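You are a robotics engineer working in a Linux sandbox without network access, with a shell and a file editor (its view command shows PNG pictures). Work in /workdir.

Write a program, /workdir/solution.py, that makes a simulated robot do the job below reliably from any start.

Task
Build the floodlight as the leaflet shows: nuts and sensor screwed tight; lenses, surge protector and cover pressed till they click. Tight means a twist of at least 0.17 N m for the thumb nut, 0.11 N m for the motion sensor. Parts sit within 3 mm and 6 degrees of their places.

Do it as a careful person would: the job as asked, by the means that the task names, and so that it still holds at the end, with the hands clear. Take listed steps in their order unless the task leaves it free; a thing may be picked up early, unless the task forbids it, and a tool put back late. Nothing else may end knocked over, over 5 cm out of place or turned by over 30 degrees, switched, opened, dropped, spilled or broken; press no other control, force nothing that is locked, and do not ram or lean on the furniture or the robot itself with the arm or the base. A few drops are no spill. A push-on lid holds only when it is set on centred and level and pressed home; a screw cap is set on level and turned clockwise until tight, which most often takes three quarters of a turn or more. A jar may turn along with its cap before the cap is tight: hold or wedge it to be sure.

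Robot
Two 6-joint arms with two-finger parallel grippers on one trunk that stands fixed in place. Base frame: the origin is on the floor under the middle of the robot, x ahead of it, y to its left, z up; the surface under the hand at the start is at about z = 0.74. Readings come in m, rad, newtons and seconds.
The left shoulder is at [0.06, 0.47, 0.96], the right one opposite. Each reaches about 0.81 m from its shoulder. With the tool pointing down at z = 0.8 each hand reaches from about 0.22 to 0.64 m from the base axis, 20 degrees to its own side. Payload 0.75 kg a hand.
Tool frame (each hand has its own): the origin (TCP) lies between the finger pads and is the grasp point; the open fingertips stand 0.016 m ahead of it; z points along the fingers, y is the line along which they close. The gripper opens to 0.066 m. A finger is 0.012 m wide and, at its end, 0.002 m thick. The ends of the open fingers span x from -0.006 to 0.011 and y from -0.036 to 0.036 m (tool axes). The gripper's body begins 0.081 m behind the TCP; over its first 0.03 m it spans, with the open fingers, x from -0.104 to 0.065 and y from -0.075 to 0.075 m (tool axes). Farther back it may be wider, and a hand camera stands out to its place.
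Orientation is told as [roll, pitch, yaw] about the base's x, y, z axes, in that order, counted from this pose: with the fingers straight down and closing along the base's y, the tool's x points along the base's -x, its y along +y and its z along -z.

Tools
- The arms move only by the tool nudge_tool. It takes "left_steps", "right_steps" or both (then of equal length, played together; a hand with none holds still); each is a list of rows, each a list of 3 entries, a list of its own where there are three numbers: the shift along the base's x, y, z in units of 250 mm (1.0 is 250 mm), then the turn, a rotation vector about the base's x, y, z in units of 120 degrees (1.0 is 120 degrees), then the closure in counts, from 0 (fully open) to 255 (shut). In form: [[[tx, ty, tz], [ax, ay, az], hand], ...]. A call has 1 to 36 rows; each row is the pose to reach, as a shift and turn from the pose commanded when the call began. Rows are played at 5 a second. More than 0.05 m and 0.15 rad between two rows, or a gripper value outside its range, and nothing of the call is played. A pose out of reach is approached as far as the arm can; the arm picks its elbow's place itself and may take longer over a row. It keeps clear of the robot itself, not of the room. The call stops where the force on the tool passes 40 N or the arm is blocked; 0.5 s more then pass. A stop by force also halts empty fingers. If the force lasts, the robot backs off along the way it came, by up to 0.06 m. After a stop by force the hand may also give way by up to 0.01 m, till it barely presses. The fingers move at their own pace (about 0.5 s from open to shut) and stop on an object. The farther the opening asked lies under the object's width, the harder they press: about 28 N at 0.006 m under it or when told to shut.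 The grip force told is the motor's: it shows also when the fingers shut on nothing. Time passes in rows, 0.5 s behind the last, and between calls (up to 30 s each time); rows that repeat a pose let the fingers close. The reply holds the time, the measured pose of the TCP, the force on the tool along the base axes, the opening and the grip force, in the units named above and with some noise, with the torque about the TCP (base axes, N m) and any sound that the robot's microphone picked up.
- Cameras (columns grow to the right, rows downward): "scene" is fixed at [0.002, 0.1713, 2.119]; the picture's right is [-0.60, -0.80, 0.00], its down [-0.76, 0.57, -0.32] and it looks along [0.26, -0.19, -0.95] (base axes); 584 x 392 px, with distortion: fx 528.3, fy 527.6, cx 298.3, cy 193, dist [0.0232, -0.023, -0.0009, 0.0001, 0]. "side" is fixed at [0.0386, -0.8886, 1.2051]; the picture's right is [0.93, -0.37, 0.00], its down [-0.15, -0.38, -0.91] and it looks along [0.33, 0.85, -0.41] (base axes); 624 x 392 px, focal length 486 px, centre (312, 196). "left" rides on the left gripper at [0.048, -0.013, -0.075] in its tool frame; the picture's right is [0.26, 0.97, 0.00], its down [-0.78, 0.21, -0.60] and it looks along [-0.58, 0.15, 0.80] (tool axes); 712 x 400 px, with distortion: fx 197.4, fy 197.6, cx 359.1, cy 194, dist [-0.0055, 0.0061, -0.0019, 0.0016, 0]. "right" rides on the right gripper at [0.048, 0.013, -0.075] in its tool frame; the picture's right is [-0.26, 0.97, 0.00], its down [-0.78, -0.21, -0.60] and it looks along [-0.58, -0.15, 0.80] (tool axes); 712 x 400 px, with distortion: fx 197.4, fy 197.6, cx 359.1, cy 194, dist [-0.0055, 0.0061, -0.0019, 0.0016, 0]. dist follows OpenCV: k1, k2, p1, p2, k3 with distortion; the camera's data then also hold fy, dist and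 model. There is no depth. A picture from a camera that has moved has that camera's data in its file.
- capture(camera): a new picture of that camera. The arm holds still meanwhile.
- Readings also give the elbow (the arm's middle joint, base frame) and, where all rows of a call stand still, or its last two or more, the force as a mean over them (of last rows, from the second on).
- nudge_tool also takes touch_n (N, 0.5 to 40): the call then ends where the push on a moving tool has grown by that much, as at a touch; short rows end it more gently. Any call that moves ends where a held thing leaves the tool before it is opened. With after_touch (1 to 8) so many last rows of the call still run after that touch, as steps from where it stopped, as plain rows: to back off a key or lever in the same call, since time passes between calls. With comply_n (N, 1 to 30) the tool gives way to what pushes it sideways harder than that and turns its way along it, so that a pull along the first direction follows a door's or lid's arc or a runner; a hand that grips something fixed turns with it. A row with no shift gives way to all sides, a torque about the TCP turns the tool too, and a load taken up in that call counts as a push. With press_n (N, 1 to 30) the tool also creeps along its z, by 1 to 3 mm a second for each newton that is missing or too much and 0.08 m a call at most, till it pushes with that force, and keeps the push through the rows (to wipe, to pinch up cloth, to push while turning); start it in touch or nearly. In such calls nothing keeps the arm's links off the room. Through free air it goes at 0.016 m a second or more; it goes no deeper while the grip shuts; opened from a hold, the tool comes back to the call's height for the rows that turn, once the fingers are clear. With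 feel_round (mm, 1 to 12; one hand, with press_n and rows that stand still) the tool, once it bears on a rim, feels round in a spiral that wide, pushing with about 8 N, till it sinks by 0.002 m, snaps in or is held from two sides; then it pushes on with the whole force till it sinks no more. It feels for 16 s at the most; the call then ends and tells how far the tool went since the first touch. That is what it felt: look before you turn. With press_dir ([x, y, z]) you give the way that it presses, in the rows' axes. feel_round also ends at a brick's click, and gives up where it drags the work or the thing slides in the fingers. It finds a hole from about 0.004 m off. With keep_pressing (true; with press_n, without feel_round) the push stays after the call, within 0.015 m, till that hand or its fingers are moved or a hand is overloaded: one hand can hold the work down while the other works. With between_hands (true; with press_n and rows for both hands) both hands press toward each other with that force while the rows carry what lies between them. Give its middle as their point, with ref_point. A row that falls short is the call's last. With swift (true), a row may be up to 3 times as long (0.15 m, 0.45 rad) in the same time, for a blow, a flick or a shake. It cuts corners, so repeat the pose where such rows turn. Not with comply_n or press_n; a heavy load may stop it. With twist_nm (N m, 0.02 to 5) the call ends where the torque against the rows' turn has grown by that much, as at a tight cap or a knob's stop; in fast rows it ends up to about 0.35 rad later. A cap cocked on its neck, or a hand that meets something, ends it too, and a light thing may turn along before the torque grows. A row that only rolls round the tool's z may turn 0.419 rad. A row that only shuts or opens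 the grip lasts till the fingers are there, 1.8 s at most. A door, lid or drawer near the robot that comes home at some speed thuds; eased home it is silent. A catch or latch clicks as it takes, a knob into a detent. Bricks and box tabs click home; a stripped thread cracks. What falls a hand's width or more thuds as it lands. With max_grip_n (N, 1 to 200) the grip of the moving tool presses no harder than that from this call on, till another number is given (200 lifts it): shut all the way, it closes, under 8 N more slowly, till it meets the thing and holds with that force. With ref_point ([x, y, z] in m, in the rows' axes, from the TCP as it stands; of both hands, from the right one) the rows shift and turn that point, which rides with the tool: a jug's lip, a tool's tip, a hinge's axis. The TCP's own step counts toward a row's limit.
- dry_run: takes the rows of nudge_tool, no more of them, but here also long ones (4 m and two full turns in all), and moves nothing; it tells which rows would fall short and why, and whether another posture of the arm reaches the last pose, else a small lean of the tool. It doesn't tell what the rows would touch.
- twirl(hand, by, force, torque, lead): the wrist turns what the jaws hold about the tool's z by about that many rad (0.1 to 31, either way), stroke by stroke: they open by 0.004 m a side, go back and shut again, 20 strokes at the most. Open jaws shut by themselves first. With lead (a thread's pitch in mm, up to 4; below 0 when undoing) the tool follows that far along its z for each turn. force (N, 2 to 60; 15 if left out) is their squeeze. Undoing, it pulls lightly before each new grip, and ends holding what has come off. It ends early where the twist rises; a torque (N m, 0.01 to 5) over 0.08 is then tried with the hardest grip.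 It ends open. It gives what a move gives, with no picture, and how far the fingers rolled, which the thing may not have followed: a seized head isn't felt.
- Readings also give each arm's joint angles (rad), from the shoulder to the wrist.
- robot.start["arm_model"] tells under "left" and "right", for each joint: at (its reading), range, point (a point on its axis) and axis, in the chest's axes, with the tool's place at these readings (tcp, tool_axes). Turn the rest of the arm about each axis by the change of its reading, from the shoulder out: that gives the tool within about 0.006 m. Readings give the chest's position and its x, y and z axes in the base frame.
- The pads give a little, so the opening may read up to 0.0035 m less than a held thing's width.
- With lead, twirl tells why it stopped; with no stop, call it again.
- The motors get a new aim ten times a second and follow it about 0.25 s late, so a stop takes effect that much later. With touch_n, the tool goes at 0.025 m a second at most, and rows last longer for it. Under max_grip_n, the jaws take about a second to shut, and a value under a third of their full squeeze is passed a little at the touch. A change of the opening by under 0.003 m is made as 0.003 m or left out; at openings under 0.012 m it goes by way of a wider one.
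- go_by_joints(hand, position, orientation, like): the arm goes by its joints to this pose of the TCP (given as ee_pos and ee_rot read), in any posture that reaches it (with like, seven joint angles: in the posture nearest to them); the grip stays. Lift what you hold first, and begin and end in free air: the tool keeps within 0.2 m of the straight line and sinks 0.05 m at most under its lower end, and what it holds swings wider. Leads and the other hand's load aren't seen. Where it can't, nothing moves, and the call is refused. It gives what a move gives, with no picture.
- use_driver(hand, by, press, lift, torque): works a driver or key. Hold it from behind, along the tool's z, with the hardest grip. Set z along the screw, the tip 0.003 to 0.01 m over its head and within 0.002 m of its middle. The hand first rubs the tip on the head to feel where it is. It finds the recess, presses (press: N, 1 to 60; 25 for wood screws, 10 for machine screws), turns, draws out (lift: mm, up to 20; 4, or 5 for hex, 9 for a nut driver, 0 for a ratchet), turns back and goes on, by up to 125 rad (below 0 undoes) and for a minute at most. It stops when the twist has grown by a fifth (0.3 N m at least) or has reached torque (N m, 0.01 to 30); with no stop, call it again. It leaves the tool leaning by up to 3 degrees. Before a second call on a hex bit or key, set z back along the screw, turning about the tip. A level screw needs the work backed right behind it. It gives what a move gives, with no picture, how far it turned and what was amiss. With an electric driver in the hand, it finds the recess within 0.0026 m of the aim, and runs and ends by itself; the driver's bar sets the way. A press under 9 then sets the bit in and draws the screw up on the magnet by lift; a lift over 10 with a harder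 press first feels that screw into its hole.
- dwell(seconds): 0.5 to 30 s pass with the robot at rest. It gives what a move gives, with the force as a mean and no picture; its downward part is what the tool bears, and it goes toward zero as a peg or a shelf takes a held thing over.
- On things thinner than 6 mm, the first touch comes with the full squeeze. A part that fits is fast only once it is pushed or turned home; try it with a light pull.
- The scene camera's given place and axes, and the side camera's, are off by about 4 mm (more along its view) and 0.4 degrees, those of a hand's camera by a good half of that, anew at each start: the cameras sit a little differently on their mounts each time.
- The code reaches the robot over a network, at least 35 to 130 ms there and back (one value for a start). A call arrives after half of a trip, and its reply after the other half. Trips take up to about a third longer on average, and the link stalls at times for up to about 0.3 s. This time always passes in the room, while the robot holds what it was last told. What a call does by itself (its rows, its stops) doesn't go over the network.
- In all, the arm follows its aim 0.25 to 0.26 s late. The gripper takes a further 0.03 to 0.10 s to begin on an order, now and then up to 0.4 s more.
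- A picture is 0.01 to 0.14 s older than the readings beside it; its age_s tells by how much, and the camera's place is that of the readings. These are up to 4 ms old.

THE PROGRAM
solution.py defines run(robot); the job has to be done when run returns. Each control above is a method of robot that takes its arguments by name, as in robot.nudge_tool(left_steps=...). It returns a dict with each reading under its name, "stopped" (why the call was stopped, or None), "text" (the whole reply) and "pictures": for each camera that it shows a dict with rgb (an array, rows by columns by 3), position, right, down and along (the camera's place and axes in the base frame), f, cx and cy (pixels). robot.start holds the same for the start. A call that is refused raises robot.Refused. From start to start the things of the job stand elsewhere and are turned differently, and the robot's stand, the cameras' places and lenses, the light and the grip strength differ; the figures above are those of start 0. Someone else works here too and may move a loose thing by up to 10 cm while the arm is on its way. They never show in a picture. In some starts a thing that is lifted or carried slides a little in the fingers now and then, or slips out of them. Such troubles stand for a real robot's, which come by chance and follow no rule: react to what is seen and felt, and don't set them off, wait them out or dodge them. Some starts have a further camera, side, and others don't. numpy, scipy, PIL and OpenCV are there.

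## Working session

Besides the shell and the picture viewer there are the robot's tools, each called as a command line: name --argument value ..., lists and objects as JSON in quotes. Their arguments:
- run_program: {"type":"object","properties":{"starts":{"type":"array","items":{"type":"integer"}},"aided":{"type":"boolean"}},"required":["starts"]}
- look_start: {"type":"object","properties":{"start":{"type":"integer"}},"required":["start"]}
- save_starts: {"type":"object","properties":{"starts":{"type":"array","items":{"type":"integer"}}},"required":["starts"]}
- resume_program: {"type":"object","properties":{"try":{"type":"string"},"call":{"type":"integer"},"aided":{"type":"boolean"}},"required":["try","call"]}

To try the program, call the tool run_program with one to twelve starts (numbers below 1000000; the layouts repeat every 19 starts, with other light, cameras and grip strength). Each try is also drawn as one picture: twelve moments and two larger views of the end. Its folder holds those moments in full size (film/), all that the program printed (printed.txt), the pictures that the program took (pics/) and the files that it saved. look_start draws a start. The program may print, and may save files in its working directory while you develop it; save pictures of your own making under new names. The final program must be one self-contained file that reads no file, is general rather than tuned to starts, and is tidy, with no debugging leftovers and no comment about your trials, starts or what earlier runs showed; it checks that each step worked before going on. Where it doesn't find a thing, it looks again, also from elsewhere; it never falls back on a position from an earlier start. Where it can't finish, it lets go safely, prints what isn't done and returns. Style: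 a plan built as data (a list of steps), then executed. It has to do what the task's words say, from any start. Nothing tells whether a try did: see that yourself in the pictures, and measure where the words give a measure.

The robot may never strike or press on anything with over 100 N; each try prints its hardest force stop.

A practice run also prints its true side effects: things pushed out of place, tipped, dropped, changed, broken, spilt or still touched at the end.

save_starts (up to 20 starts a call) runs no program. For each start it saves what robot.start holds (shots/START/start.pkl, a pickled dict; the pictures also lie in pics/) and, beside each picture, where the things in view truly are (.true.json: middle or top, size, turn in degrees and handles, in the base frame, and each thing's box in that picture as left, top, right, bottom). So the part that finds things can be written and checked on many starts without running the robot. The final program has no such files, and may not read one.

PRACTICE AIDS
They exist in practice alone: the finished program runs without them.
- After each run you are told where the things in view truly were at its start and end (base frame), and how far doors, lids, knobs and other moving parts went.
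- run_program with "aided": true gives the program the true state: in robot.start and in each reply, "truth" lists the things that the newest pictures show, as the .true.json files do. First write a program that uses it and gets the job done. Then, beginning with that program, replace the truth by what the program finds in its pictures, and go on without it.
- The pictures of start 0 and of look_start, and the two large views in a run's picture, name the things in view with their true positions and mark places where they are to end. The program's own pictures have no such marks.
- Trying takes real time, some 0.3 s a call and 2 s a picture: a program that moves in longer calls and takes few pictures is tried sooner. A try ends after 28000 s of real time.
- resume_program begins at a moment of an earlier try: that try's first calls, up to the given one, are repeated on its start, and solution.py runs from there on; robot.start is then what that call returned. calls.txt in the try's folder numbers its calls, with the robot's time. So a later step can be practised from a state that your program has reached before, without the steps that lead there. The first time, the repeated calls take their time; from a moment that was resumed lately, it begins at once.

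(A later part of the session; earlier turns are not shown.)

run_program --starts '[0,1,2,4]' --aided true

```text
start 0: the program ran to its end; ended at 250 s after 195 calls; force stops 0; side effects: none; picture: runs/022_start0/film.png
truly, at the start (base frame, m): diode board middle [0.392, 0.252, 0.757], turned 0.0 degrees; lens plate middle [0.392, 0.328, 0.759], turned 0.0 degrees; lamp driver middle [0.348, -0.447, 0.751], turned 45.0 degrees; thumb nut middle [0.241, 0.001, 0.746], turned -111.0 degrees; thumb nut middle [0.553, 0.067, 0.746], turned -136.0 degrees; frosted lens middle [0.288, 0.159, 0.749], turned 27.0 degrees; frosted lens middle [0.382, -0.37, 0.749], turned 159.0 degrees; frosted lens middle [0.253, -0.408, 0.749], turned 67.0 degrees; frosted lens middle [0.257, -0.066, 0.749], turned 4.0 degrees; frosted lens middle [0.431, -0.465, 0.749], turned -112.0 degrees; surge protector middle [0.591, -0.383, 0.752], turned -111.0 degrees; gear cover middle [0.347, -0.283, 0.755], turned 158.0 degrees; motion sensor middle [0.638, -0.2, 0.755], turned 79.0 degrees; floodlight body middle [0.422, -0.001, 0.766], turned -90.0 degrees; leaflet middle [0.712, 0.074, 0.873], turned -91.0 degrees
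truly, at the end (base frame, m): diode board middle [0.392, 0.252, 0.757], turned 0.0 degrees; lens plate middle [0.392, 0.328, 0.759], turned 0.0 degrees; lamp driver middle [0.348, -0.447, 0.751], turned 45.0 degrees; thumb nut middle [0.241, 0.001, 0.746], turned -111.0 degrees; thumb nut middle [0.553, 0.067, 0.746], turned -136.0 degrees; frosted lens middle [0.288, 0.159, 0.749], turned 27.0 degrees; frosted lens middle [0.382, -0.37, 0.749], turned 159.0 degrees; frosted lens middle [0.253, -0.408, 0.749], turned 67.0 degrees; frosted lens middle [0.257, -0.066, 0.749], turned 4.0 degrees; frosted lens middle [0.431, -0.465, 0.749], turned -112.0 degrees; surge protector middle [0.591, -0.383, 0.752], turned -111.0 degrees; gear cover middle [0.347, -0.283, 0.755], turned 158.0 degrees; motion sensor middle [0.457, -0.084, 0.786], turned 92.0 degrees; open polybag middle [0.413, 0.96, 0.779]
calls 195 clock 249.5

start 1: the program ran to its end; ended at 244 s after 187 calls; force stops 0; side effects: none; picture: runs/022_start1/film.png
truly, at the start (base frame, m): diode board middle [0.392, 0.352, 0.757], turned 0.0 degrees; lens plate middle [0.392, 0.428, 0.759], turned 0.0 degrees; lamp driver middle [0.456, -0.37, 0.751], turned 161.0 degrees; thumb nut middle [0.571, 0.079, 0.746], turned -22.0 degrees; thumb nut middle [0.26, 0.1, 0.746], turned 97.0 degrees; frosted lens middle [0.343, -0.116, 0.749], turned -175.0 degrees; frosted lens middle [0.383, -0.274, 0.749], turned -174.0 degrees; frosted lens middle [0.292, -0.111, 0.749], turned 100.0 degrees; frosted lens middle [0.263, 0.047, 0.749], turned -90.0 degrees; frosted lens middle [0.614, -0.136, 0.749], turned 103.0 degrees; surge protector middle [0.383, -0.381, 0.752], turned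 -43.0 degrees; gear cover middle [0.476, -0.184, 0.755], turned -113.0 degrees; motion sensor middle [0.234, -0.08, 0.755], turned 114.0 degrees; floodlight body middle [0.422, 0.099, 0.766], turned -90.0 degrees
truly, at the end (base frame, m): diode board middle [0.392, 0.352, 0.757], turned 0.0 degrees; lens plate middle [0.392, 0.428, 0.759], turned 0.0 degrees; lamp driver middle [0.456, -0.37, 0.751], turned 161.0 degrees; thumb nut middle [0.571, 0.079, 0.746], turned -22.0 degrees; thumb nut middle [0.26, 0.1, 0.746], turned 97.0 degrees; frosted lens middle [0.343, -0.116, 0.749], turned -175.0 degrees; frosted lens middle [0.383, -0.274, 0.749], turned -174.0 degrees; frosted lens middle [0.292, -0.111, 0.749], turned 100.0 degrees; frosted lens middle [0.263, 0.047, 0.749], turned -90.0 degrees; frosted lens middle [0.614, -0.136, 0.749], turned 103.0 degrees; surge protector middle [0.383, -0.381, 0.752], turned -43.0 degrees; gear cover middle [0.476, -0.184, 0.755], turned -113.0 degrees; motion sensor middle [0.455, 0.016, 0.786], turned -107.0 degrees
calls 187 clock 244.1

start 2: the program ran to its end; ended at 134 s after 94 calls; force stops 0; side effects: flood body is still touched; picture: runs/022_start2/film.png
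truly, at the start (base frame, m): diode board middle [0.395, 0.357, 0.757], turned 0.0 degrees; lens plate middle [0.392, 0.428, 0.759], turned 0.0 degrees; lamp driver middle [0.435, -0.123, 0.751], turned -19.0 degrees; thumb nut middle [0.274, -0.043, 0.746], turned -2.0 degrees; thumb nut middle [0.225, -0.084, 0.746], turned -168.0 degrees; frosted lens middle [0.524, -0.135, 0.749], turned 159.0 degrees; frosted lens middle [0.266, 0.074, 0.749], turned -7.0 degrees; frosted lens middle [0.239, 0.133, 0.749], turned -146.0 degrees; frosted lens middle [0.274, -0.153, 0.749], turned -96.0 degrees; frosted lens middle [0.407, -0.189, 0.749], turned -26.0 degrees; surge protector middle [0.383, -0.298, 0.752], turned 173.0 degrees; gear cover middle [0.608, -0.235, 0.755], turned -95.0 degrees; motion sensor middle [0.35, -0.174, 0.755], turned -38.0 degrees; floodlight body middle [0.422, 0.099, 0.766], turned -90.0 degrees; leaflet middle [0.703, 0.143, 0.873], turned -95.0 degrees
truly, at the end (base frame, m): diode board middle [0.395, 0.357, 0.757], turned 0.0 degrees; lens plate middle [0.392, 0.428, 0.759], turned 0.0 degrees; lamp driver middle [0.435, -0.123, 0.751], turned -19.0 degrees; thumb nut middle [0.274, -0.043, 0.746], turned -2.0 degrees; thumb nut middle [0.225, -0.084, 0.746], turned -168.0 degrees; frosted lens middle [0.524, -0.135, 0.749], turned 159.0 degrees; frosted lens middle [0.266, 0.074, 0.749], turned -7.0 degrees; frosted lens middle [0.239, 0.133, 0.749], turned -146.0 degrees; frosted lens middle [0.274, -0.153, 0.749], turned -96.0 degrees; frosted lens middle [0.407, -0.189, 0.749], turned -26.0 degrees; surge protector middle [0.383, -0.298, 0.752], turned 173.0 degrees; gear cover middle [0.608, -0.235, 0.755], turned -95.0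 degrees; motion sensor middle [0.483, -0.018, 0.777], turned -152.0 degrees; floodlight body middle [0.421, 0.1, 0.766], turned -90.0 degrees; leaflet middle [0.703, 0.143, 0.873], turned -95.0 degrees
48, in run
    job.carry_out(step)
    ~~~~~~~~~~~~~^^^^^^
  File "solution.py", line 1080, in g
    r=f(self,*a,**k)
  File "solution.py", line 1026, in carry_out
    getattr(self, step.fastening)(step)
    ~~~~~~~~~~~~~~~~~~~~~~~~~~~~~^^^^^^
  File "solution.py", line 1005, in screw
    self.regrip(step.kind)
    ~~~~~~~~~~~^^^^^^^^^^^
  File "solution.py", line 998, in regrip
    self.check_grip()
    ~~~~~~~~~~~~~~~^^
  File "solution.py", line 860, in check_grip
    raise Trouble(f"the {self.held.kind.name} isn't in the fingers")
<run_path>.Trouble: the motion sensor isn't in the fingers

calls 94 clock 133.8

start 4: the program ran to its end; ended at 103 s after 65 calls; force stops 1, the hardest at 40 N; side effects: flood sensor is still touched; picture: runs/022_start4/film.png
truly, at the start (base frame, m): diode board middle [0.392, 0.352, 0.757], turned 0.0 degrees; lens plate middle [0.389, 0.415, 0.759], turned 0.0 degrees; lamp driver middle [0.34, -0.334, 0.751], turned 167.0 degrees; thumb nut middle [0.268, 0.205, 0.746], turned -18.0 degrees; thumb nut middle [0.463, 0.297, 0.746], turned 33.0 degrees; frosted lens middle [0.565, 0.114, 0.749], turned 130.0 degrees; frosted lens middle [0.285, -0.033, 0.749], turned 59.0 degrees; frosted lens middle [0.272, -0.375, 0.749], turned 100.0 degrees; frosted lens middle [0.277, 0.104, 0.749], turned 61.0 degrees; frosted lens middle [0.226, 0.111, 0.749], turned -19.0 degrees; surge protector middle [0.228, -0.029, 0.752], turned -15.0 degrees; gear cover middle [0.43, -0.177, 0.755], turned -87.0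 degrees; motion sensor middle [0.414, -0.323, 0.755], turned -106.0 degrees; floodlight body middle [0.422, 0.099, 0.766], turned -90.0 degrees; leaflet middle [0.735, 0.144, 0.873], turned -87.0 degrees
truly, at the end (base frame, m): diode board middle [0.392, 0.352, 0.757], turned 0.0 degrees; lens plate middle [0.389, 0.415, 0.759], turned 0.0 degrees; lamp driver middle [0.34, -0.334, 0.751], turned 167.0 degrees; thumb nut middle [0.268, 0.205, 0.746], turned -18.0 degrees; thumb nut middle [0.463, 0.297, 0.746], turned 33.0 degrees; frosted lens middle [0.565, 0.114, 0.749], turned 130.0 degrees; frosted lens middle [0.285, -0.033, 0.749], turned 59.0 degrees; frosted lens middle [0.272, -0.375, 0.749], turned 100.0 degrees; frosted lens middle [0.277, 0.104, 0.749], turned 61.0 degrees; frosted lens middle [0.226, 0.111, 0.749], turned -19.0 degrees; surge protector middle [0.228, -0.029, 0.752], turned -15.0 degrees; gear cover middle [0.43, -0.177, 0.755], turned -87.0 degrees; motion sensor middle [0.462, 0.019, 0.791], turned -57.0 degrees; floodlight body middle [0.423, 0.1, 0.766], turned -89.0 degrees; leaflet middle [0.735, 0.144, 0.873], turned -87.0 degrees
(self,*a,**k)
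  File "solution.py", line 608, in steer
    self.play([self.aim + lead + self.load], step=8, rest=int(force > 5))
    ~~~~~~~~~^^^^^^^^^^^^^^^^^^^^^^^^^^^^^^^^^^^^^^^^^^^^^^^^^^^^^^^^^^^^
  File "solution.py", line 1080, in g
    r=f(self,*a,**k)
  File "solution.py", line 575, in play
    raise Trouble(f"the {self.name} arm has stopped: {reply['stopped'] or 'out of reach'}")
<run_path>.Trouble: the left arm has stopped: stopped in row 3 (left hand): the force on the tool passed its limit at 40 N (the readings are from after the stop); the commanded pose is now the measured one

calls 65 clock 103.2
```

```bash
cd /workdir && ./lg 022_start0 "" 99 "xxx" | cut -c1-220
```

```text
 2 4.3 mv l [300. 598. 1012.] miss [-0.3 -1.8 1.6 0.3 -0.5 0. ] e [7 12 9 0 -3 6]
 4 7.8 mv r [296. -597. 1014.] miss [-3.9 3.1 3.6 -0.2 -0.2 -0.2] e [6 2 11 -2 10 8]
 6 11.6 mv r [350. -70. 890.] miss [-1.8 0.1 0.1 0. -0.3 0.1] e [3 -1 26 -4 -8 5]
 7 11.6 fit body 0.89 [-0.96 9.64 6.58 2.11 -1.47 -0.92]
 8 15.3 mv r [402. -70. 835.] miss [0. 0.1 -0.2 -0.1 -0. 0. ] e [2 6 14 -2 2 1]
 9 15.3 fit body 0.95 [3.9 -1.83 -0.3 -0.08 -0.35 -0. ]
 10 18.9 mv r [442. -60. 829.] miss [0.2 0.3 -1.2 -0.1 -0.2 -0.3] e [3 7 16 -3 -4 7]
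 11 18.9 fit body 0.87 [-0.73 0.29 0.16 -0.18 0.03 0.01]
 12 23.9 mv r [372. -80. 824.] miss [0.2 -0. -1.3 -0.1 0.2 0.1] e [-3 31 1 8 3 -9]
 13 23.9 fit body 0.90 [0.05 -2.21 0.89 -0.11 -0.2 -0.1 ]
 14 27.9 mv r [364. -30. 825.] miss [1.6 -0.4 -0.3 0.3 -0.4 0.1] e [-4 1 24 -2 -13 -4]
 15 27.9 fit body 0.97 [0.35 0.67 0.27 0.04 -0.08 0.03]
 15 27.9 CAL right [0.5 -0. -0.29 0.02 3.07 -0.41] [11.82 -3.16 -1.35] [-3.26 1.42 3. ] [1.86 1.63 1.37 0.4 0.7 0.8 ]
 16 32.7 mv r [299. -599. 1012.] miss [-0.6 0.7 1.5 -0.1 -0.6 -0.2] e [0 11 8 3 -4 1]
 17 36.3 mv l [353. 50. 890.] miss [1. -0.1 0.2 0. 0. -0.2] e [-3 7 11 0 2 -5]
 18 36.3 fit body 0.85 [-4.07 -1.41 1.25 -2.61 2.08 6.21]
 19 40.0 mv l [402. 50. 835.] miss [-0.5 -0.1 -0.5 0.1 -0.1 0.1] e [3 5 17 -3 -1 4]
 20 40.0 fit body 0.90 [0.09 2.09 0.19 -0.18 -0.25 -0.02]
 21 43.8 mv l [443. 40. 828.] miss [1.2 -0.4 -1.5 0.2 -0.1 0.3] e [2 15 2 -3 6 6]
 22 43.8 fit body 0.78 [0.4 -0.26 -0.09 0.09 0.04 -0.04]
 23 48.8 mv l [372. 61. 823.] miss [-0.1 1.5 -2.4 0.2 0.2 -0.1] e [-4 31 7 7 -2 -11]
 24 48.8 fit body 0.88 [0.41 0.3 0.56 0.04 0.02 0.01]
 25 52.7 mv l [364. 10. 824.] miss [1.5 -0.2 -1.1 -0.1 -0.1 -0.1] e [-3 9 12 -1 -2 -3]
 26 52.7 fit body 0.92 [0.35 -0.27 0.06 0.07 -0.02 0.04]
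 26 52.7 CAL left [0.96 -0.01 -0.1 -3.39 1.11 -4.34] [2.52 -3.33 -1.56] [-0.79 1.72 0.35] [2. 1.67 1.39 0.41 0.73 0.85]
 26 52.7 STEP 0 motion sensor
 26 52.7 PICK motion sensor [638. -200. 740.] right lean -22.00 yaw 49.00 cost 5.89
 27 58.2 mv l [298. 599. 1014.] miss [-2.1 -1.1 4.4 0.2 -0.7 -0.1] e [-1 5 6 3 5 -5]
 28 61.9 mv r [628. -209. 812.] miss [-5. -2.7 -5.7 -0.5 0.9 0.2] e [-1 3 24 -1 1 -4]
 29 61.9 fit SENSOR_SHAPE 0.93 [-1.04 1.6 1.72 0.01 0.02 -0. ]
 29 61.9 found [638.27 -198.11 741.72] true [-0.3 -1.9 -1.7 0. 79. ]
 30 63.3 mv r [633. -203. 795.] miss [-1.9 -1.9 -1.7 -0.3 0.3 0.1] e [-3 2 26 -3 0 -3]
 31 63.3 fit SENSOR_SHAPE 0.96 [-0.09 -0.07 2.2 0.02 0.01 -0. ]
 31 63.3 found [638.16 -198.1 742.2 ] true [-0.2 -1.9 -2.2 0. 79. ]
 32 65.2 mv r [635. -203. 766.] miss [-0.4 -1.8 -0.9 -0.3 0.1 -0. ] e [-2 4 7 -4 2 1]
 33 66.0 st [-2.5 -1.3 -3.7 -0. ] e [-1 10 6 -5 9 3] F [-11 -5 5]
 34 67.2 st [0.8 0.4 -1.5 -0.2] e [-1 37 6 -3 -2 4] F [20 8 -6]
 35 68.3 st [-1.1 0.4 -2.4 0.2] e [-1 19 8 2 2 -3] F [-5 -2 0]
 36 69.3 st [-1. -0.6 -2.5 0.2] e [-1 37 7 0 3 -4] F [9 4 -7]
 37 70.1 st [-0.9 -0.6 -2.2 0.2] e [-1 36 8 -4 3 -4] F [8 3 -6]
 38 71.0 st [-0.9 -0.2 -2. 0.1] e [-1 36 8 -2 4 -5] F [10 4 -6]
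 39 71.8 st [-0.9 -0.2 -1.7 0.1] e [-1 36 8 -1 6 -6] F [10 4 -6]
 40 73.4 open (0,) 30.80 27.60
 40 73.4 PUT [288. -132. 740.]
 41 76.9 mv r [289. -137. 776.] miss [2.6 -0.4 1.4 0. 0.2 0. ] e [-9 3 -2 -3 12 -3]
 42 77.7 st 1 [2.3 0.1 10.7 -0. ] e [-8 2 -1 18 6 -22] F [1 0 4] z 10.7 true [-0.3 0.9 -0.7 0. 105. ]
 43 78.5 st 1 [1.4 -1.5 5.6 -0.3] e [-4 1 -1 -36 8 38] F [2 0 3] z 5.6 true [-0.4 0.5 -1.6 1. 105. ]
 44 79.4 st 1 [1.2 -0.5 1.2 -0. ] e [-4 2 -2 -17 8 15] F [2 1 5] z 1.2 true [-0.2 0.5 -1.2 1. 105. ]
 45 80.2 st 1 [1.4 0.2 1.2 -0. ] e [-4 0 -2 -9 8 7] F [1 -2 8] z 1.2 true [-0.4 -0.2 -1.2 0. 105. ]
 46 81.1 st 4 [1.4 0.7 1.1 -0.5] e [-2 -5 -4 -1 0 9] F [0 -5 12] z 1.1 true [-0.4 0.3 -1.1 0. 105. ]
 47 83.3 open (38,) 37.80 0.00
 48 85.2 mv r [292. -136. 806.] miss [3.6 0.1 0.8 -0.2 -0.3 -0.6] e [-1 26 8 -33 2 36]
 48 85.2 PICK motion sensor [288. -132. 740.] right lean 0.00 yaw 60.00 cost 0.19
 49 87.4 mv r [288. -135. 820.] miss [1.7 0.2 1.3 0.3 0.2 -0.1] e [-7 3 0 8 3 -11]
 50 87.4 fit SENSOR_SHAPE 0.89 [0.6 0.94 1.08 -0.04 0.02 0. ]
 50 87.4 found [288.99 -131.49 741.08] true [0. 0.5 -1.1 0. 105. ]
 51 88.8 mv r [291. -132. 797.] miss [2.2 -0.8 2.3 -0.2 0.1 -0.1] e [-4 2 10 0 12 -4]
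 52 88.8 fit SENSOR_SHAPE 0.91 [0.23 0.07 1.32 -0.05 0.02 0. ]
 52 88.8 found [289.23 -131.55 741.32] true [-0.2 0.6 -1.3 0. 105. ]
 53 90.7 mv r [290. -133. 765.] miss [1. -1.1 0.1 -0.1 0.1 -0.2] e [-3 5 4 0 3 0]
 54 91.5 st [-0.2 -1.3 0.2 -0.2] e [0 5 2 -8 11 11] F [-2 -2 5]
 55 92.4 st [-0.9 -0.2 -0.1 0.2] e [-1 16 3 0 9 -1] F [0 -1 0]
 56 93.2 st [-0.8 -0.1 -0.1 0.2] e [-1 16 3 3 12 -5] F [0 -1 0]
 57 94.6 open (0,) 30.80 28.10
 58 96.9 mv r [457. -85. 821.] miss [-3.2 -2.9 -3.5 -0.6 0.3 0. ] e [2 1 23 -4 -4 3]
 59 96.9 fit body 0.97 [-0.72 0.46 -0.28 -0.04 -0.1 0.01]
 59 96.9 fit SENSOR_SHAPE 0.88 [-0.63 -0.55 0.97 -0.02 -0.12 -0. ]
 59 96.9 held [0.25 0.63 19.55] part [34.48 -75.42 61.85 -0.86 -0.08 -45.04] true [1.2 -0. -2.9 1. 90. ]
 60 98.8 mv r [457. -84. 809.] miss [-2.5 -2.3 -2.4 -0.8 0.5 0. ] e [1 8 6 -4 11 3]
 61 98.8 fit body 0.94 [0.29 0.52 -0.07 -0.07 -0.18 -0.03]
 61 98.8 fit SENSOR_SHAPE 0.93 [-0.1 -0.13 0.27 -0.02 -0.03 -0. ]
 61 98.8 held [0.38 0.73 19.29] part [35. -74.86 48.47 -1.09 -0.01 -45.01] true [0.5 -0.1 -3.5 1. 90. ]
 62 100.2 st [-1.5 -1.3 -3. -0. ] e [1 10 4 -3 12 3] F [-5 -4 3] z 42.6 true [1. 0.3 -2.6 1. 90. ]
 63 101.5 st [-0.4 0.7 -3.3 0. ] e [1 38 6 0 3 2] F [12 10 -6] z 42.3 true [0.9 -0.7 -3.3 0. 90. ]
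 64 102.3 st [-0.4 0.4 -2.5 0. ] e [1 37 7 2 -1 0] F [16 17 -5] z 43.1 true [0.9 -0.4 -3.1 0. 90. ]
 65 103.3 st [-0.5 -0.4 -2.6 0.1] e [1 17 11 2 -1 -1] F [4 4 0] z 43.0 true [1.1 -0.6 -3. 1. 90. ]
 66 104.3 st [-0.7 -1.2 -1.8 0.1] e [1 37 10 1 2 -2] F [0 1 -5] z 43.8 true [1.3 0.2 -2.8 1. 90. ]
 67 105.4 st [0.9 -0.2 -1.8 0.1] e [1 20 8 -2 1 -2] F [-7 -7 -1] z 43.8 true [0.7 -0.8 -2.8 1. 90. ]
 68 106.2 st [0.9 -0.1 -1.7 0. ] e [1 19 8 -5 0 -1] F [-7 -7 -1] z 43.9 true [0.7 0.1 -2.9 1. 90. ]
 69 107.5 st 1 [-0.2 -0.6 -1.6 -0.1] e [1 6 6 -5 1 1] F [-5 -6 6] z 39.1 true [0.7 -0.4 -3.1 0. 89. ]
 70 108.3 st 1 [-0. -0.5 7.8 -0.1] e [1 -3 1 -5 16 1] F [-16 -15 14] z 38.9 true [0.6 -0.5 -2.9 0. 89. ]
 71 109.1 st 1 [0.1 -0.5 7.7 -0.1] e [0 -6 1 -5 18 0] F [-16 -17 16] z 38.8 true [0.5 -0.5 -2.8 0. 89. ]
 72 110.0 st 4 [0.2 -0.4 7.7 -0.2] e [1 -13 -3 -6 17 3] F [-13 -12 17] z 38.8 true [0.3 -0.6 -2.8 0. 89. ]
 73 111.2 st 0 [-0.1 0. 0.3 0. ] e [1 18 2 -6 11 3] F [5 5 5] z 39.1 true [0.4 -0.6 -3.1 0. 89. ]
 74 112.2 turn 0.20 27.80 tq -0.01 e [-0. 20. -1. -3. 14. -5.] [-0.27, 0.09, 0.09] [0.29 -0.15 7.97] [0.6 -1. 4.9 0. 78. ]
 75 113.3 turn 0.40 27.80 tq 0.01 e [-0. 19. 1. -3. 12. -6.] [-0.42, 0.31, 0.07] [0.26 0.09 7.86] [0.6 -1. 4.9 0. 67. ]
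 76 114.3 turn 0.60 28.00 tq -0.02 e [0. 19. 2. -3. 10. -4.] [-0.5, 0.38, 0.02] [0.28 0.29 7.75] [0.6 -1. 4.9 0. 55. ]
 77 115.4 turn 0.80 27.70 tq -0.04 e [0. 19. 2. -3. 11. -2.] [-0.55, 0.39, 0.04] [0.31 0.42 7.75] [0.6 -1. 4.9 0. 44. ]
 78 116.4 turn 1.00 28.00 tq 0.00 e [0. 18. 4. -4. 8. -6.] [-0.69, 0.28, 0.12] [0.47 0.71 7.63] [0.6 -1. 4.9 0. 32. ]
 79 117.5 turn 1.20 27.80 tq 0.06 e [0. 18. 4. -3. 9. -11.] [0.19, -0.34, 0.06] [0.47 0.62 7.65] [0.6 -1. 4.9 0. 21. ]
 80 118.5 turn 1.40 28.20 tq 0.03 e [-0. 19. 3. -3. 9. -8.] [-0.59, 0.46, 0.07] [0.67 0.91 7.54] [0.6 -1. 4.9 0. 10. ]
 81 119.6 turn 1.60 28.30 tq -0.00 e [-0. 19. 2. -2. 9. -6.] [0.07, -0.19, 0.01] [0.71 0.85 7.54] [0.6 -1. 4.9 0. -2. ]
 82 120.6 turn 1.80 27.70 tq -0.01 e [-0. 18. 5. -3. 5. -5.] [-0.55, 0.51, 0.05] [0.96 1.12 7.42] [0.6 -1. 4.9 0. -14. ]
 83 121.6 turn 2.00 27.80 tq -0.00 e [-0. 17. 6. -3. 5. -5.] [0.08, 0.03, 0.01] [0.98 1. 7.44] [0.6 -1. 4.9 0. -25. ]
 84 122.7 turn 2.20 28.50 tq 0.03 e [-0. 17. 6. -2. 6. -9.] [0.11, -0.21, 0.03] [1.19 0.74 7.44] [0.6 -1. 4.9 0. -36. ]
 85 123.7 turn 2.40 27.70 tq 0.00 e [-0. 18. 5. -2. 7. -6.] [0.21, -0.29, 0.04] [1.36 0.74 7.45] [0.6 -1. 4.9 0. -48. ]
 86 124.7 turn 2.60 27.90 tq -0.01 e [-1. 18. 5. -2. 5. -4.] [-0.46, 0.36, 0.08] [1.63 0.97 7.24] [0.6 -1. 4.9 0. -59. ]
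 87 125.8 turn 2.70 27.50 tq -0.05 e [-1. 18. 4. -1. 7. -1.] [0.28, -0.05, 0.01] [1.61 0.61 7.34] [0.6 -1. 4.9 0. -65. ]
 88 127.0 open (47,) 46.80 0.10
 89 128.1 st [1.8 0.6 0.8 -0.1] e [-1 2 6 -3 -2 0] F [1 0 4] z 35.1 true [-2.1 -1.8 0.9 0. -65. ]
 91 131.8 fit body 0.74 [0.83 -0.84 -0.35 -0.06 -0.08 -0.04]
 92 133.6 st [-0.7 0.1 -1. 0.2] e [-1 38 7 2 0 1] F [11 11 -5] z 37.5 true [-0.3 -1.3 -1.5 0. -65. ]
 93 134.8 st 0 [0.5 0.1 -1.6 0.1] e [-1 20 11 0 -4 0] F [-2 -3 -2] z 35.9 true [-0.9 -1.4 0.1 0. -65. ]
 94 136.0 open (0,) 30.20 27.80
 95 137.1 turn 2.90 28.00 tq 0.04 e [-1. 20. 10. 3. 2. -10.] [0.25, -0.25, 0.02] [-0.71 0.15 5.24] [-1.3 -0.1 5.2 0. -76. ]
 96 138.1 turn 3.10 28.30 tq 0.03 e [-1. 20. 10. 2. 1. -9.] [-0.15, 0.37, 0.0] [-0.44 0.28 5.13] [-1.3 -0.1 4.2 0. -87. ]
 97 139.1 turn 3.30 28.00 tq -0.04 e [-1. 20. 11. 2. 1. -2.] [-0.02, 0.35, 0.02] [-0.24 0.28 5.03] [-1.3 -0.1 4.2 0. -99. ]
 98 140.1 turn 3.50 28.10 tq -0.05 e [-1. 20. 12. 1. -1. -1.] [0.04, 0.34, 0.01] [0. 0.29 5.02] [-1.3 -0.1 4.2 0. -111. ]
 99 141.2 turn 3.70 27.80 tq -0.06 e [1. 20. 11. -1. -0. 0.] [0.05, 0.31, 0.01] [0.19 0.15 4.91] [-1.3 -0.1 4.2 0. -122. ]
 100 142.2 turn 3.90 27.90 tq 0.03 e [-0. 20. 13. 0. -3. -9.] [-0.15, 0.09, 0.09] [0.37 0.09 4.9 ] [-1.3 -0.1 4.2 0. -133. ]
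 101 143.2 turn 4.10 27.70 tq 0.01 e [0. 20. 12. -1. -3. -7.] [-0.32, 0.13, 0.08] [0.51 -0.01 4.9 ] [-1.3 -0.1 4.2 0. -144. ]
 102 144.3 turn 4.30 27.50 tq -0.03 e [0. 19. 14. -1. -5. -3.] [0.04, 0.15, -0.03] [0.58 -0.22 4.69] [-1.3 -0.1 4.2 0. -156. ]
 103 145.3 turn 4.50 27.70 tq 0.02 e [1. 19. 13. -2. -4. -7.] [-0.33, 0.08, 0.12] [0.61 -0.53 4.79] [-0.3 -0.1 4.2 0. -167. ]
 104 146.4 turn 4.70 28.20 tq -0.08 e [0. 19. 14. -0. -3. 2.] [-0.06, 0.22, 0.0] [0.61 -1.13 4.71] [-1.3 -1.1 4.2 0. -179. ]
 105 147.4 turn 4.90 28.00 tq -0.07 e [1. 20. 12. -3. -1. 1.] [0.01, -0.04, 0.04] [0.51 -1.37 4.72] [-1.3 -1.1 4.2 0. 170. ]
 106 148.4 turn 5.10 27.80 tq -0.05 e [1. 21. 12. -2. -1. -1.] [-0.12, 0.45, -0.02] [0.36 -1.46 4.62] [-1.3 -1.1 4.2 0. 158. ]
 107 149.5 turn 5.30 27.90 tq 0.03 e [1. 19. 14. -2. -4. -9.] [-0.24, 0.2, 0.1] [0.26 -1.61 4.61] [-1.3 -1.1 4.2 0. 147. ]
 108 150.6 turn 5.50 28.20 tq 0.02 e [0. 20. 12. -1. -3. -8.] [-0.26, 0.23, 0.08] [0.09 -1.8 4.52] [-1.3 -1.1 4.2 0. 136. ]
 109 151.8 turn 5.70 27.80 tq -0.10 e [0. 20. 13. -1. 2. 4.] [0.2, 0.29, -0.01] [-0.23 -3. 4.48] [-2.3 -1.1 4.2 0. 124. ]
 110 152.8 turn 5.90 27.80 tq -0.02 e [0. 20. 14. -1. 0. -4.] [0.32, 0.19, 0.09] [-0.49 -3. 4.47] [-2.3 -1.1 4.2 0. 113. ]
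 111 153.8 turn 6.10 27.60 tq -0.03 e [-0. 20. 14. -0. 0. -3.] [0.49, 0.07, 0.07] [-0.62 -3.02 4.37] [-2.3 -1.1 4.2 0. 101. ]
 112 154.9 turn 6.30 28.00 tq -0.06 e [-0. 21. 12. -1. 2. -0.] [0.48, 0.08, 0.01] [-0.8 -2.94 4.37] [-2.3 -1.1 4.2 0. 90. ]
 113 156.1 turn 6.50 27.50 tq -0.04 e [-0. 21. 12. -0. 2. -2.] [0.21, 0.05, 0.07] [-0.92 -2.86 4.27] [-2.3 -1.1 4.2 0. 78. ]
 114 157.1 turn 6.70 27.70 tq -0.01 e [-1. 21. 11. 1. 3. -4.] [0.3, 0.07, -0.03] [-1.18 -2.74 4.27] [-2.3 -1.1 3.2 0. 67. ]
 115 158.2 turn 6.90 27.70 tq 0.02 e [-1. 21. 12. -0. 1. -8.] [0.19, -0.1, 0.08] [-1.18 -2.51 4.17] [-2.3 -1.1 3.2 0. 56. ]
 116 159.2 turn 7.10 28.40 tq -0.05 e [-1. 21. 12. -1. 1. -1.] [0.28, -0.11, 0.01] [-1.33 -2.28 4.17] [-1.3 -1.1 3.2 0. 44. ]
 117 160.2 turn 7.30 28.40 tq -0.04 e [-1. 21. 12. -0. 1. -2.] [0.38, -0.15, 0.01] [-1.44 -2.04 4.07] [-1.3 -1.1 3.2 0. 33. ]
 118 161.3 turn 7.50 28.50 tq 0.04 e [-1. 21. 13. -0. 1. -9.] [0.25, -0.57, 0.11] [-1.42 -1.85 4.07] [-1.3 -1.1 3.2 0. 21. ]
 119 162.3 turn 7.70 28.50 tq -0.08 e [-0. 22. 11. -2. 3. 2.] [0.31, -0.27, 0.01] [-1.38 -1.63 3.97] [-1.3 -1.1 3.2 0. 10. ]
 120 163.3 turn 7.90 27.20 tq -0.02 e [-0. 21. 12. -2. 1. -4.] [0.41, -0.39, 0.02] [-1.39 -1.41 3.97] [-1.3 -1.1 3.2 0. -2. ]
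 121 164.4 turn 8.10 27.50 tq 0.06 e [-1. 22. 11. -1. 4. -11.] [0.24, -0.53, 0.09] [-1.25 -1.4 3.88] [-1.3 -1.1 3.2 0. -13. ]
 122 165.6 open (47,) 47.30 0.00
 124 169.3 fit body 0.70 [-0.14 -0.44 -0.06 -0.27 -0.13 0.06]
 125 170.9 st [-1.1 0.1 -2. 0. ] e [-1 39 4 3 3 0] F [8 8 -8] z 34.3 true [0.4 -0.2 -0.3 0. -13. ]
 126 171.9 st [0.4 0.1 -1.8 0. ] e [-1 19 3 0 3 0] F [-1 -1 -1] z 34.5 true [-1.3 -0.3 -0.5 0. -13. ]
 127 172.8 st 0 [-0. -0. -0. -0.] e [-1 19 3 0 3 0] F [2 1 0] z 34.5 true [-1.3 -0.3 -0.5 0. -13. ]
 128 174.0 open (0,) 30.50 28.10
 129 175.0 turn 8.30 27.40 tq 0.01 e [-1. 18. 5. -0. 1. -7.] [0.05, 0.07, 0.04] [0.47 -0.47 3.04] [-1.2 -0.8 2.6 0. -24. ]
 130 176.1 turn 8.50 28.00 tq -0.00 e [-1. 19. 4. 0. 3. -5.] [-0.09, 0.16, 0.01] [0.58 -0.7 2.95] [-1.2 -0.8 2.6 0. -35. ]
 131 177.1 turn 8.70 28.20 tq -0.00 e [-1. 18. 5. 0. 3. -5.] [0.31, -0.24, 0.08] [0.3 -0.94 2.85] [-1.2 -0.8 2.6 0. -47. ]
 132 178.1 turn 8.90 27.80 tq -0.06 e [-2. 19. 5. 1. 4. -0.] [0.55, -0.12, 0.03] [0.33 -1.12 2.77] [-1.2 -0.8 2.6 0. -59. ]
 133 179.2 turn 9.10 28.30 tq -0.05 e [-2. 18. 5. 0. 5. -1.] [0.52, -0.24, 0.02] [0.24 -1.32 2.68] [-1.2 -0.8 2.6 0. -70. ]
 134 180.2 turn 9.30 27.90 tq -0.01 e [-2. 19. 5. -0. 7. -5.] [0.53, -0.57, 0.04] [0.28 -1.55 2.69] [-1.2 -0.8 2.6 0. -81. ]
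 135 181.2 turn 9.50 28.10 tq 0.02 e [-2. 19. 4. -0. 8. -8.] [0.13, 0.14, 0.05] [0.26 -1.55 2.49] [-1.2 -0.8 2.6 0. -93. ]
 136 182.3 turn 9.70 28.00 tq -0.03 e [-2. 20. 4. 0. 9. -3.] [0.06, 0.14, 0.08] [0.13 -1.62 2.41] [-1.2 -0.8 2.6 0. -105. ]
 137 183.3 turn 9.90 27.40 tq 0.01 e [-1. 18. 7. -1. 8. -7.] [0.24, -0.04, 0.05] [0.06 -1.94 2.41] [-1.2 -0.8 2.6 0. -116. ]
 138 184.3 turn 10.10 27.90 tq 0.00 e [-1. 18. 8. -0. 8. -6.] [0.04, 0.07, 0.1] [-0.16 -1.97 2.32] [-1.2 -0.8 2.6 0. -128. ]
 139 185.4 turn 10.30 28.10 tq 0.02 e [-1. 17. 9. 1. 8. -7.] [0.12, 0.03, 0.07] [-0.36 -1.87 2.32] [-1.2 -0.8 1.6 0. -139. ]
 140 186.5 turn 10.50 27.90 tq -0.01 e [-0. 19. 5. 1. 12. -5.] [0.31, 0.11, 0.03] [-0.85 -1.73 2.33] [-1.2 0.2 1.6 0. -151. ]
 141 187.5 turn 10.70 27.70 tq 0.02 e [0. 19. 5. 2. 11. -8.] [0.09, 0.2, 0.1] [-1.06 -1.6 2.23] [-1.2 0.2 1.6 0. -162. ]
 142 188.5 turn 10.90 27.90 tq -0.01 e [0. 20. 4. 2. 12. -5.] [-0.09, 0.42, 0.08] [-1.16 -1.45 2.23] [-1.2 0.2 1.6 0. -174. ]
 143 189.5 turn 11.10 27.90 tq 0.02 e [1. 19. 6. 3. 10. -8.] [-0.07, 0.46, 0.1] [-1.39 -1.37 2.23] [-1.2 0.2 1.6 0. 175. ]
 144 190.6 turn 11.30 27.60 tq 0.03 e [1. 19. 7. 3. 9. -9.] [0.01, 0.39, 0.08] [-1.46 -1.23 2.21] [-1.2 0.2 1.6 0. 164. ]
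 145 191.6 turn 11.50 28.10 tq 0.04 e [2. 18. 8. 4. 7. -10.] [0.0, 0.31, 0.09] [-1.61 -1.03 2.1 ] [-1.2 0.2 1.6 0. 152. ]
 146 192.6 turn 11.70 28.20 tq -0.04 e [2. 18. 9. 2. 5. -2.] [-0.02, 0.32, 0.04] [-1.46 -0.91 2. ] [-1.2 0.2 1.6 0. 140. ]
 147 193.7 turn 11.90 28.00 tq -0.01 e [2. 18. 9. 2. 4. -5.] [0.04, 0.38, 0.01] [-1.47 -0.82 1.89] [-1.2 0.2 1.6 0. 129. ]
 148 194.7 turn 12.10 27.70 tq 0.02 e [3. 20. 5. 2. 6. -8.] [0.64, -0.27, 0.01] [-1.4 -0.69 1.91] [-1.2 0.2 1.6 0. 118. ]
 149 195.7 turn 12.30 28.60 tq 0.03 e [3. 20. 4. 2. 6. -9.] [-0.2, 0.41, 0.03] [-1.28 -0.34 1.99] [-1.2 0.2 1.6 0. 106. ]
 150 196.8 turn 12.50 27.90 tq 0.00 e [2. 20. 4. 3. 6. -6.] [0.33, -0.03, 0.05] [-1.34 -0.45 2. ] [-1.2 0.2 1.6 0. 95. ]
 151 197.8 turn 12.70 27.70 tq 0.00 e [2. 22. 0. 3. 9. -6.] [0.4, -0.24, 0.06] [-1.21 -0.4 2.01] [-1.2 -0.8 1.6 0. 83. ]
 152 198.8 turn 12.90 28.00 tq 0.02 e [3. 23. -1. 2. 8. -7.] [-0.32, 0.55, 0.05] [-0.97 -0.1 1.8 ] [-1.2 -0.8 1.6 0. 72. ]
 153 199.8 turn 13.10 27.90 tq 0.01 e [3. 23. -2. 0. 9. -6.] [0.33, 0.01, 0.04] [-0.85 -0.36 1.9 ] [-1.2 -0.8 1.6 0. 60. ]
 154 200.8 turn 13.30 28.00 tq -0.01 e [2. 23. -1. 1. 8. -4.] [0.34, 0.14, 0.0] [-0.75 -0.64 1.71] [-1.2 -0.8 1.6 0. 48. ]
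 155 201.9 turn 13.50 27.70 tq -0.00 e [1. 23. 0. 3. 6. -5.] [0.28, -0.05, 0.06] [-0.58 -0.44 1.59] [-1.2 -0.8 1.6 0. 37. ]
 156 203.1 open (47,) 47.30 0.00
 157 204.2 st [-0.9 0.2 -3.2 0.1] e [1 38 0 2 4 0] F [4 4 -5] z 33.1 true [-0.6 -0.3 -0.1 0. 37. ]
 158 205.0 st [-0.9 -0. -3. 0.1] e [1 39 -2 4 5 -2] F [11 11 -6] z 33.3 true [-0.6 -0. -0.3 0. 37. ]
 160 208.7 fit body 0.70 [-0.09 0.22 0.01 -0.26 -0.08 -0.04]
 161 210.2 st 0 [-0.7 -0.5 -0.4 0.1] e [1 21 3 2 3 2] F [-1 0 0] z 33.3 true [-0.5 -0.4 -0.3 0. 37. ]
 162 211.8 open (0,) 30.80 27.90
 163 212.8 turn 13.70 27.90 tq -0.02 e [2. 21. 2. -0. 4. -4.] [0.36, -0.11, 0.01] [0.11 -0.89 1.99] [-1.1 -1. 1.6 0. 26. ]
 164 213.9 turn 13.90 28.10 tq -0.04 e [1. 21. 1. 4. 5. -2.] [0.33, -0.01, 0.04] [0.14 -1.02 1.9 ] [-1.1 -1. 0.6 0. 14. ]
 165 214.9 turn 14.10 28.20 tq -0.03 e [1. 21. 3. 2. 4. -3.] [0.48, -0.21, 0.04] [0.31 -1.01 1.8 ] [-1.1 -1. 0.6 0. 3. ]
 166 216.0 turn 14.30 27.50 tq 0.03 e [1. 21. 2. 2. 4. -8.] [-0.18, 0.41, 0.02] [0.41 -0.86 1.69] [-1.1 -1. 0.6 0. -8. ]
 167 217.0 turn 14.50 27.60 tq -0.00 e [1. 21. 3. 2. 3. -5.] [-0.19, 0.5, 0.02] [0.45 -1.03 1.59] [-1.1 -1. 0.6 0. -20. ]
 168 218.0 turn 14.70 28.10 tq -0.06 e [1. 20. 5. 1. 2. -0.] [-0.32, 0.56, 0.03] [0.59 -1.14 1.58] [-1.1 -1. 0.6 0. -31. ]
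 169 219.1 turn 14.90 27.70 tq -0.05 e [1. 20. 5. 0. 2. -1.] [-0.28, 0.64, 0.02] [0.55 -1.27 1.49] [-1.1 -1. 0.6 0. -43. ]
 170 220.1 turn 15.10 28.10 tq -0.04 e [1. 21. 4. 1. 5. -2.] [0.44, -0.14, 0.04] [0.4 -1.69 1.51] [-1.1 -1. 0.6 0. -54. ]
 171 221.1 turn 15.30 27.30 tq 0.01 e [2. 21. 4. 0. 4. -7.] [-0.18, 0.42, -0.02] [0.49 -1.59 1.4 ] [-1.1 -1. 0.6 0. -66. ]
 172 222.2 turn 15.50 27.30 tq 0.00 e [1. 20. 5. 1. 3. -6.] [-0.18, 0.36, 0.07] [0.39 -1.7 1.4 ] [-1.1 -1. 0.6 0. -77. ]
 173 223.2 turn 15.70 28.10 tq -0.01 e [2. 21. 3. 1. 6. -5.] [0.07, 0.39, 0.04] [0.31 -1.92 1.42] [-1.1 -1. 0.6 0. -89. ]
 174 224.2 turn 15.90 28.10 tq 0.00 e [2. 21. 4. 2. 5. -6.] [-0.12, 0.5, 0.11] [0.11 -1.93 1.41] [-1.1 -1. 0.6 0. -101. ]
 175 225.3 turn 16.10 28.10 tq 0.04 e [1. 20. 5. 3. 5. -10.] [-0.11, 0.5, 0.08] [0.2 -2.23 1.31] [-1.1 -1. 0.6 0. -112. ]
 176 226.3 turn 16.30 28.70 tq -0.04 e [1. 20. 6. 3. 3. -2.] [0.01, 0.5, 0.09] [0.02 -2.22 1.31] [-1.1 -1. 0.6 0. -124. ]
 177 227.4 turn 16.50 27.90 tq 0.01 e [1. 20. 6. 3. 3. -7.] [0.05, 0.48, 0.09] [-0.11 -2.16 1.21] [-1.1 -1. 0.6 0. -135. ]
 178 228.6 turn 16.70 28.40 tq -0.05 e [1. 20. 6. 3. 3. -1.] [0.52, -0.05, 0.01] [-0.17 -2.19 1.11] [-1.1 -1. 0.6 0. -147. ]
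 179 229.6 turn 16.90 27.60 tq -0.06 e [2. 20. 7. 4. 2. 0.] [0.42, 0.15, 0.0] [-0.38 -2.17 1.11] [-1.1 -1. 0.6 0. -159. ]
 180 230.7 turn 17.10 27.90 tq -0.04 e [2. 20. 7. 3. 2. -2.] [0.63, -0.21, -0.03] [-0.49 -2.22 1.11] [-1.1 -1. 0.6 0. -170. ]
 181 231.7 turn 17.30 28.60 tq -0.04 e [2. 21. 6. 3. 3. -1.] [0.6, -0.19, -0.01] [-0.66 -2.21 1.02] [-1.1 -1. 0.6 0. 178. ]
 182 232.7 turn 17.50 27.50 tq -0.03 e [3. 21. 6. 2. 3. -3.] [0.28, 0.0, 0.03] [-0.67 -2.19 1.02] [-1.1 -1. -0.4 0. 167. ]
 183 233.8 turn 17.70 27.80 tq -0.05 e [2. 21. 5. 3. 3. -1.] [0.4, -0.19, 0.01] [-0.89 -2.18 0.92] [-1.1 -1. -0.4 0. 155. ]
 184 234.8 turn 17.90 28.40 tq -0.04 e [3. 21. 6. 0. 2. -2.] [-0.34, 0.35, 0.04] [-0.77 -2.04 0.81] [-1.1 -1. -0.4 0. 143. ]
 185 235.8 turn 18.10 28.20 tq -0.03 e [3. 22. 5. 2. 6. -3.] [0.4, -0.13, -0.02] [-1.09 -2.66 0.85] [-2.1 -2. -0.4 0. 132. ]
 186 236.8 turn 18.30 27.90 tq -0.01 e [3. 20. 8. 2. 2. -5.] [-0.22, 0.46, 0.04] [-1.05 -2.4 0.83] [-2.1 -2. -0.4 0. 120. ]
 187 237.9 turn 18.50 27.90 tq 0.02 e [3. 22. 5. 2. 5. -8.] [-0.27, 0.55, 0.19] [-0.95 -2.4 0.74] [-2.1 -2. -0.4 0. 109. ]
 188 238.9 turn 18.70 27.60 tq 0.17 e [3. 22. 5. 3. 5. -22.] [-0.19, 0.65, 0.25] [-0.98 -2.21 0.73] [-2.1 -2. -0.4 0. 98. ]
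 189 239.9 turn 18.76 28.10 tq 0.15 e [2. 23. 3. 3. 8. -20.] [0.0, 0.67, 0.21] [-0.98 -2.47 0.66] [-2.1 -2. -0.4 0. 95. ]
 190 241.0 turn 18.82 27.80 tq 0.23 e [2. 23. 3. 5. 7. -28.] [-0.13, 0.35, 0.32] [-1.01 -2.45 0.66] [-2.1 -2. -0.4 0. 92. ]
 192 243.4 open (38,) 38.60 0.10
 193 245.1 mv r [460. -81. 830.] miss [1.3 1.1 -3. -0. -0.1 -0. ] e [-1 43 6 -2 -2 1]
 194 245.1 fit body 0.77 [-1.01 -0.94 -0.2 0.21 -0.15 -0.93]
 194 245.1 fit SENSOR_SHAPE 0.96 [0.03 0.68 2.39 0.32 0.12 -0. ]
 194 245.1 DONE motion sensor true [-0.9 -0.3 0. 0. 92. ]
 195 249.5 mv r [299. -598. 1011.] miss [-1.5 2.1 0.8 -0.4 -0.3 -0.2] e [9 8 13 -4 -4 11]
```

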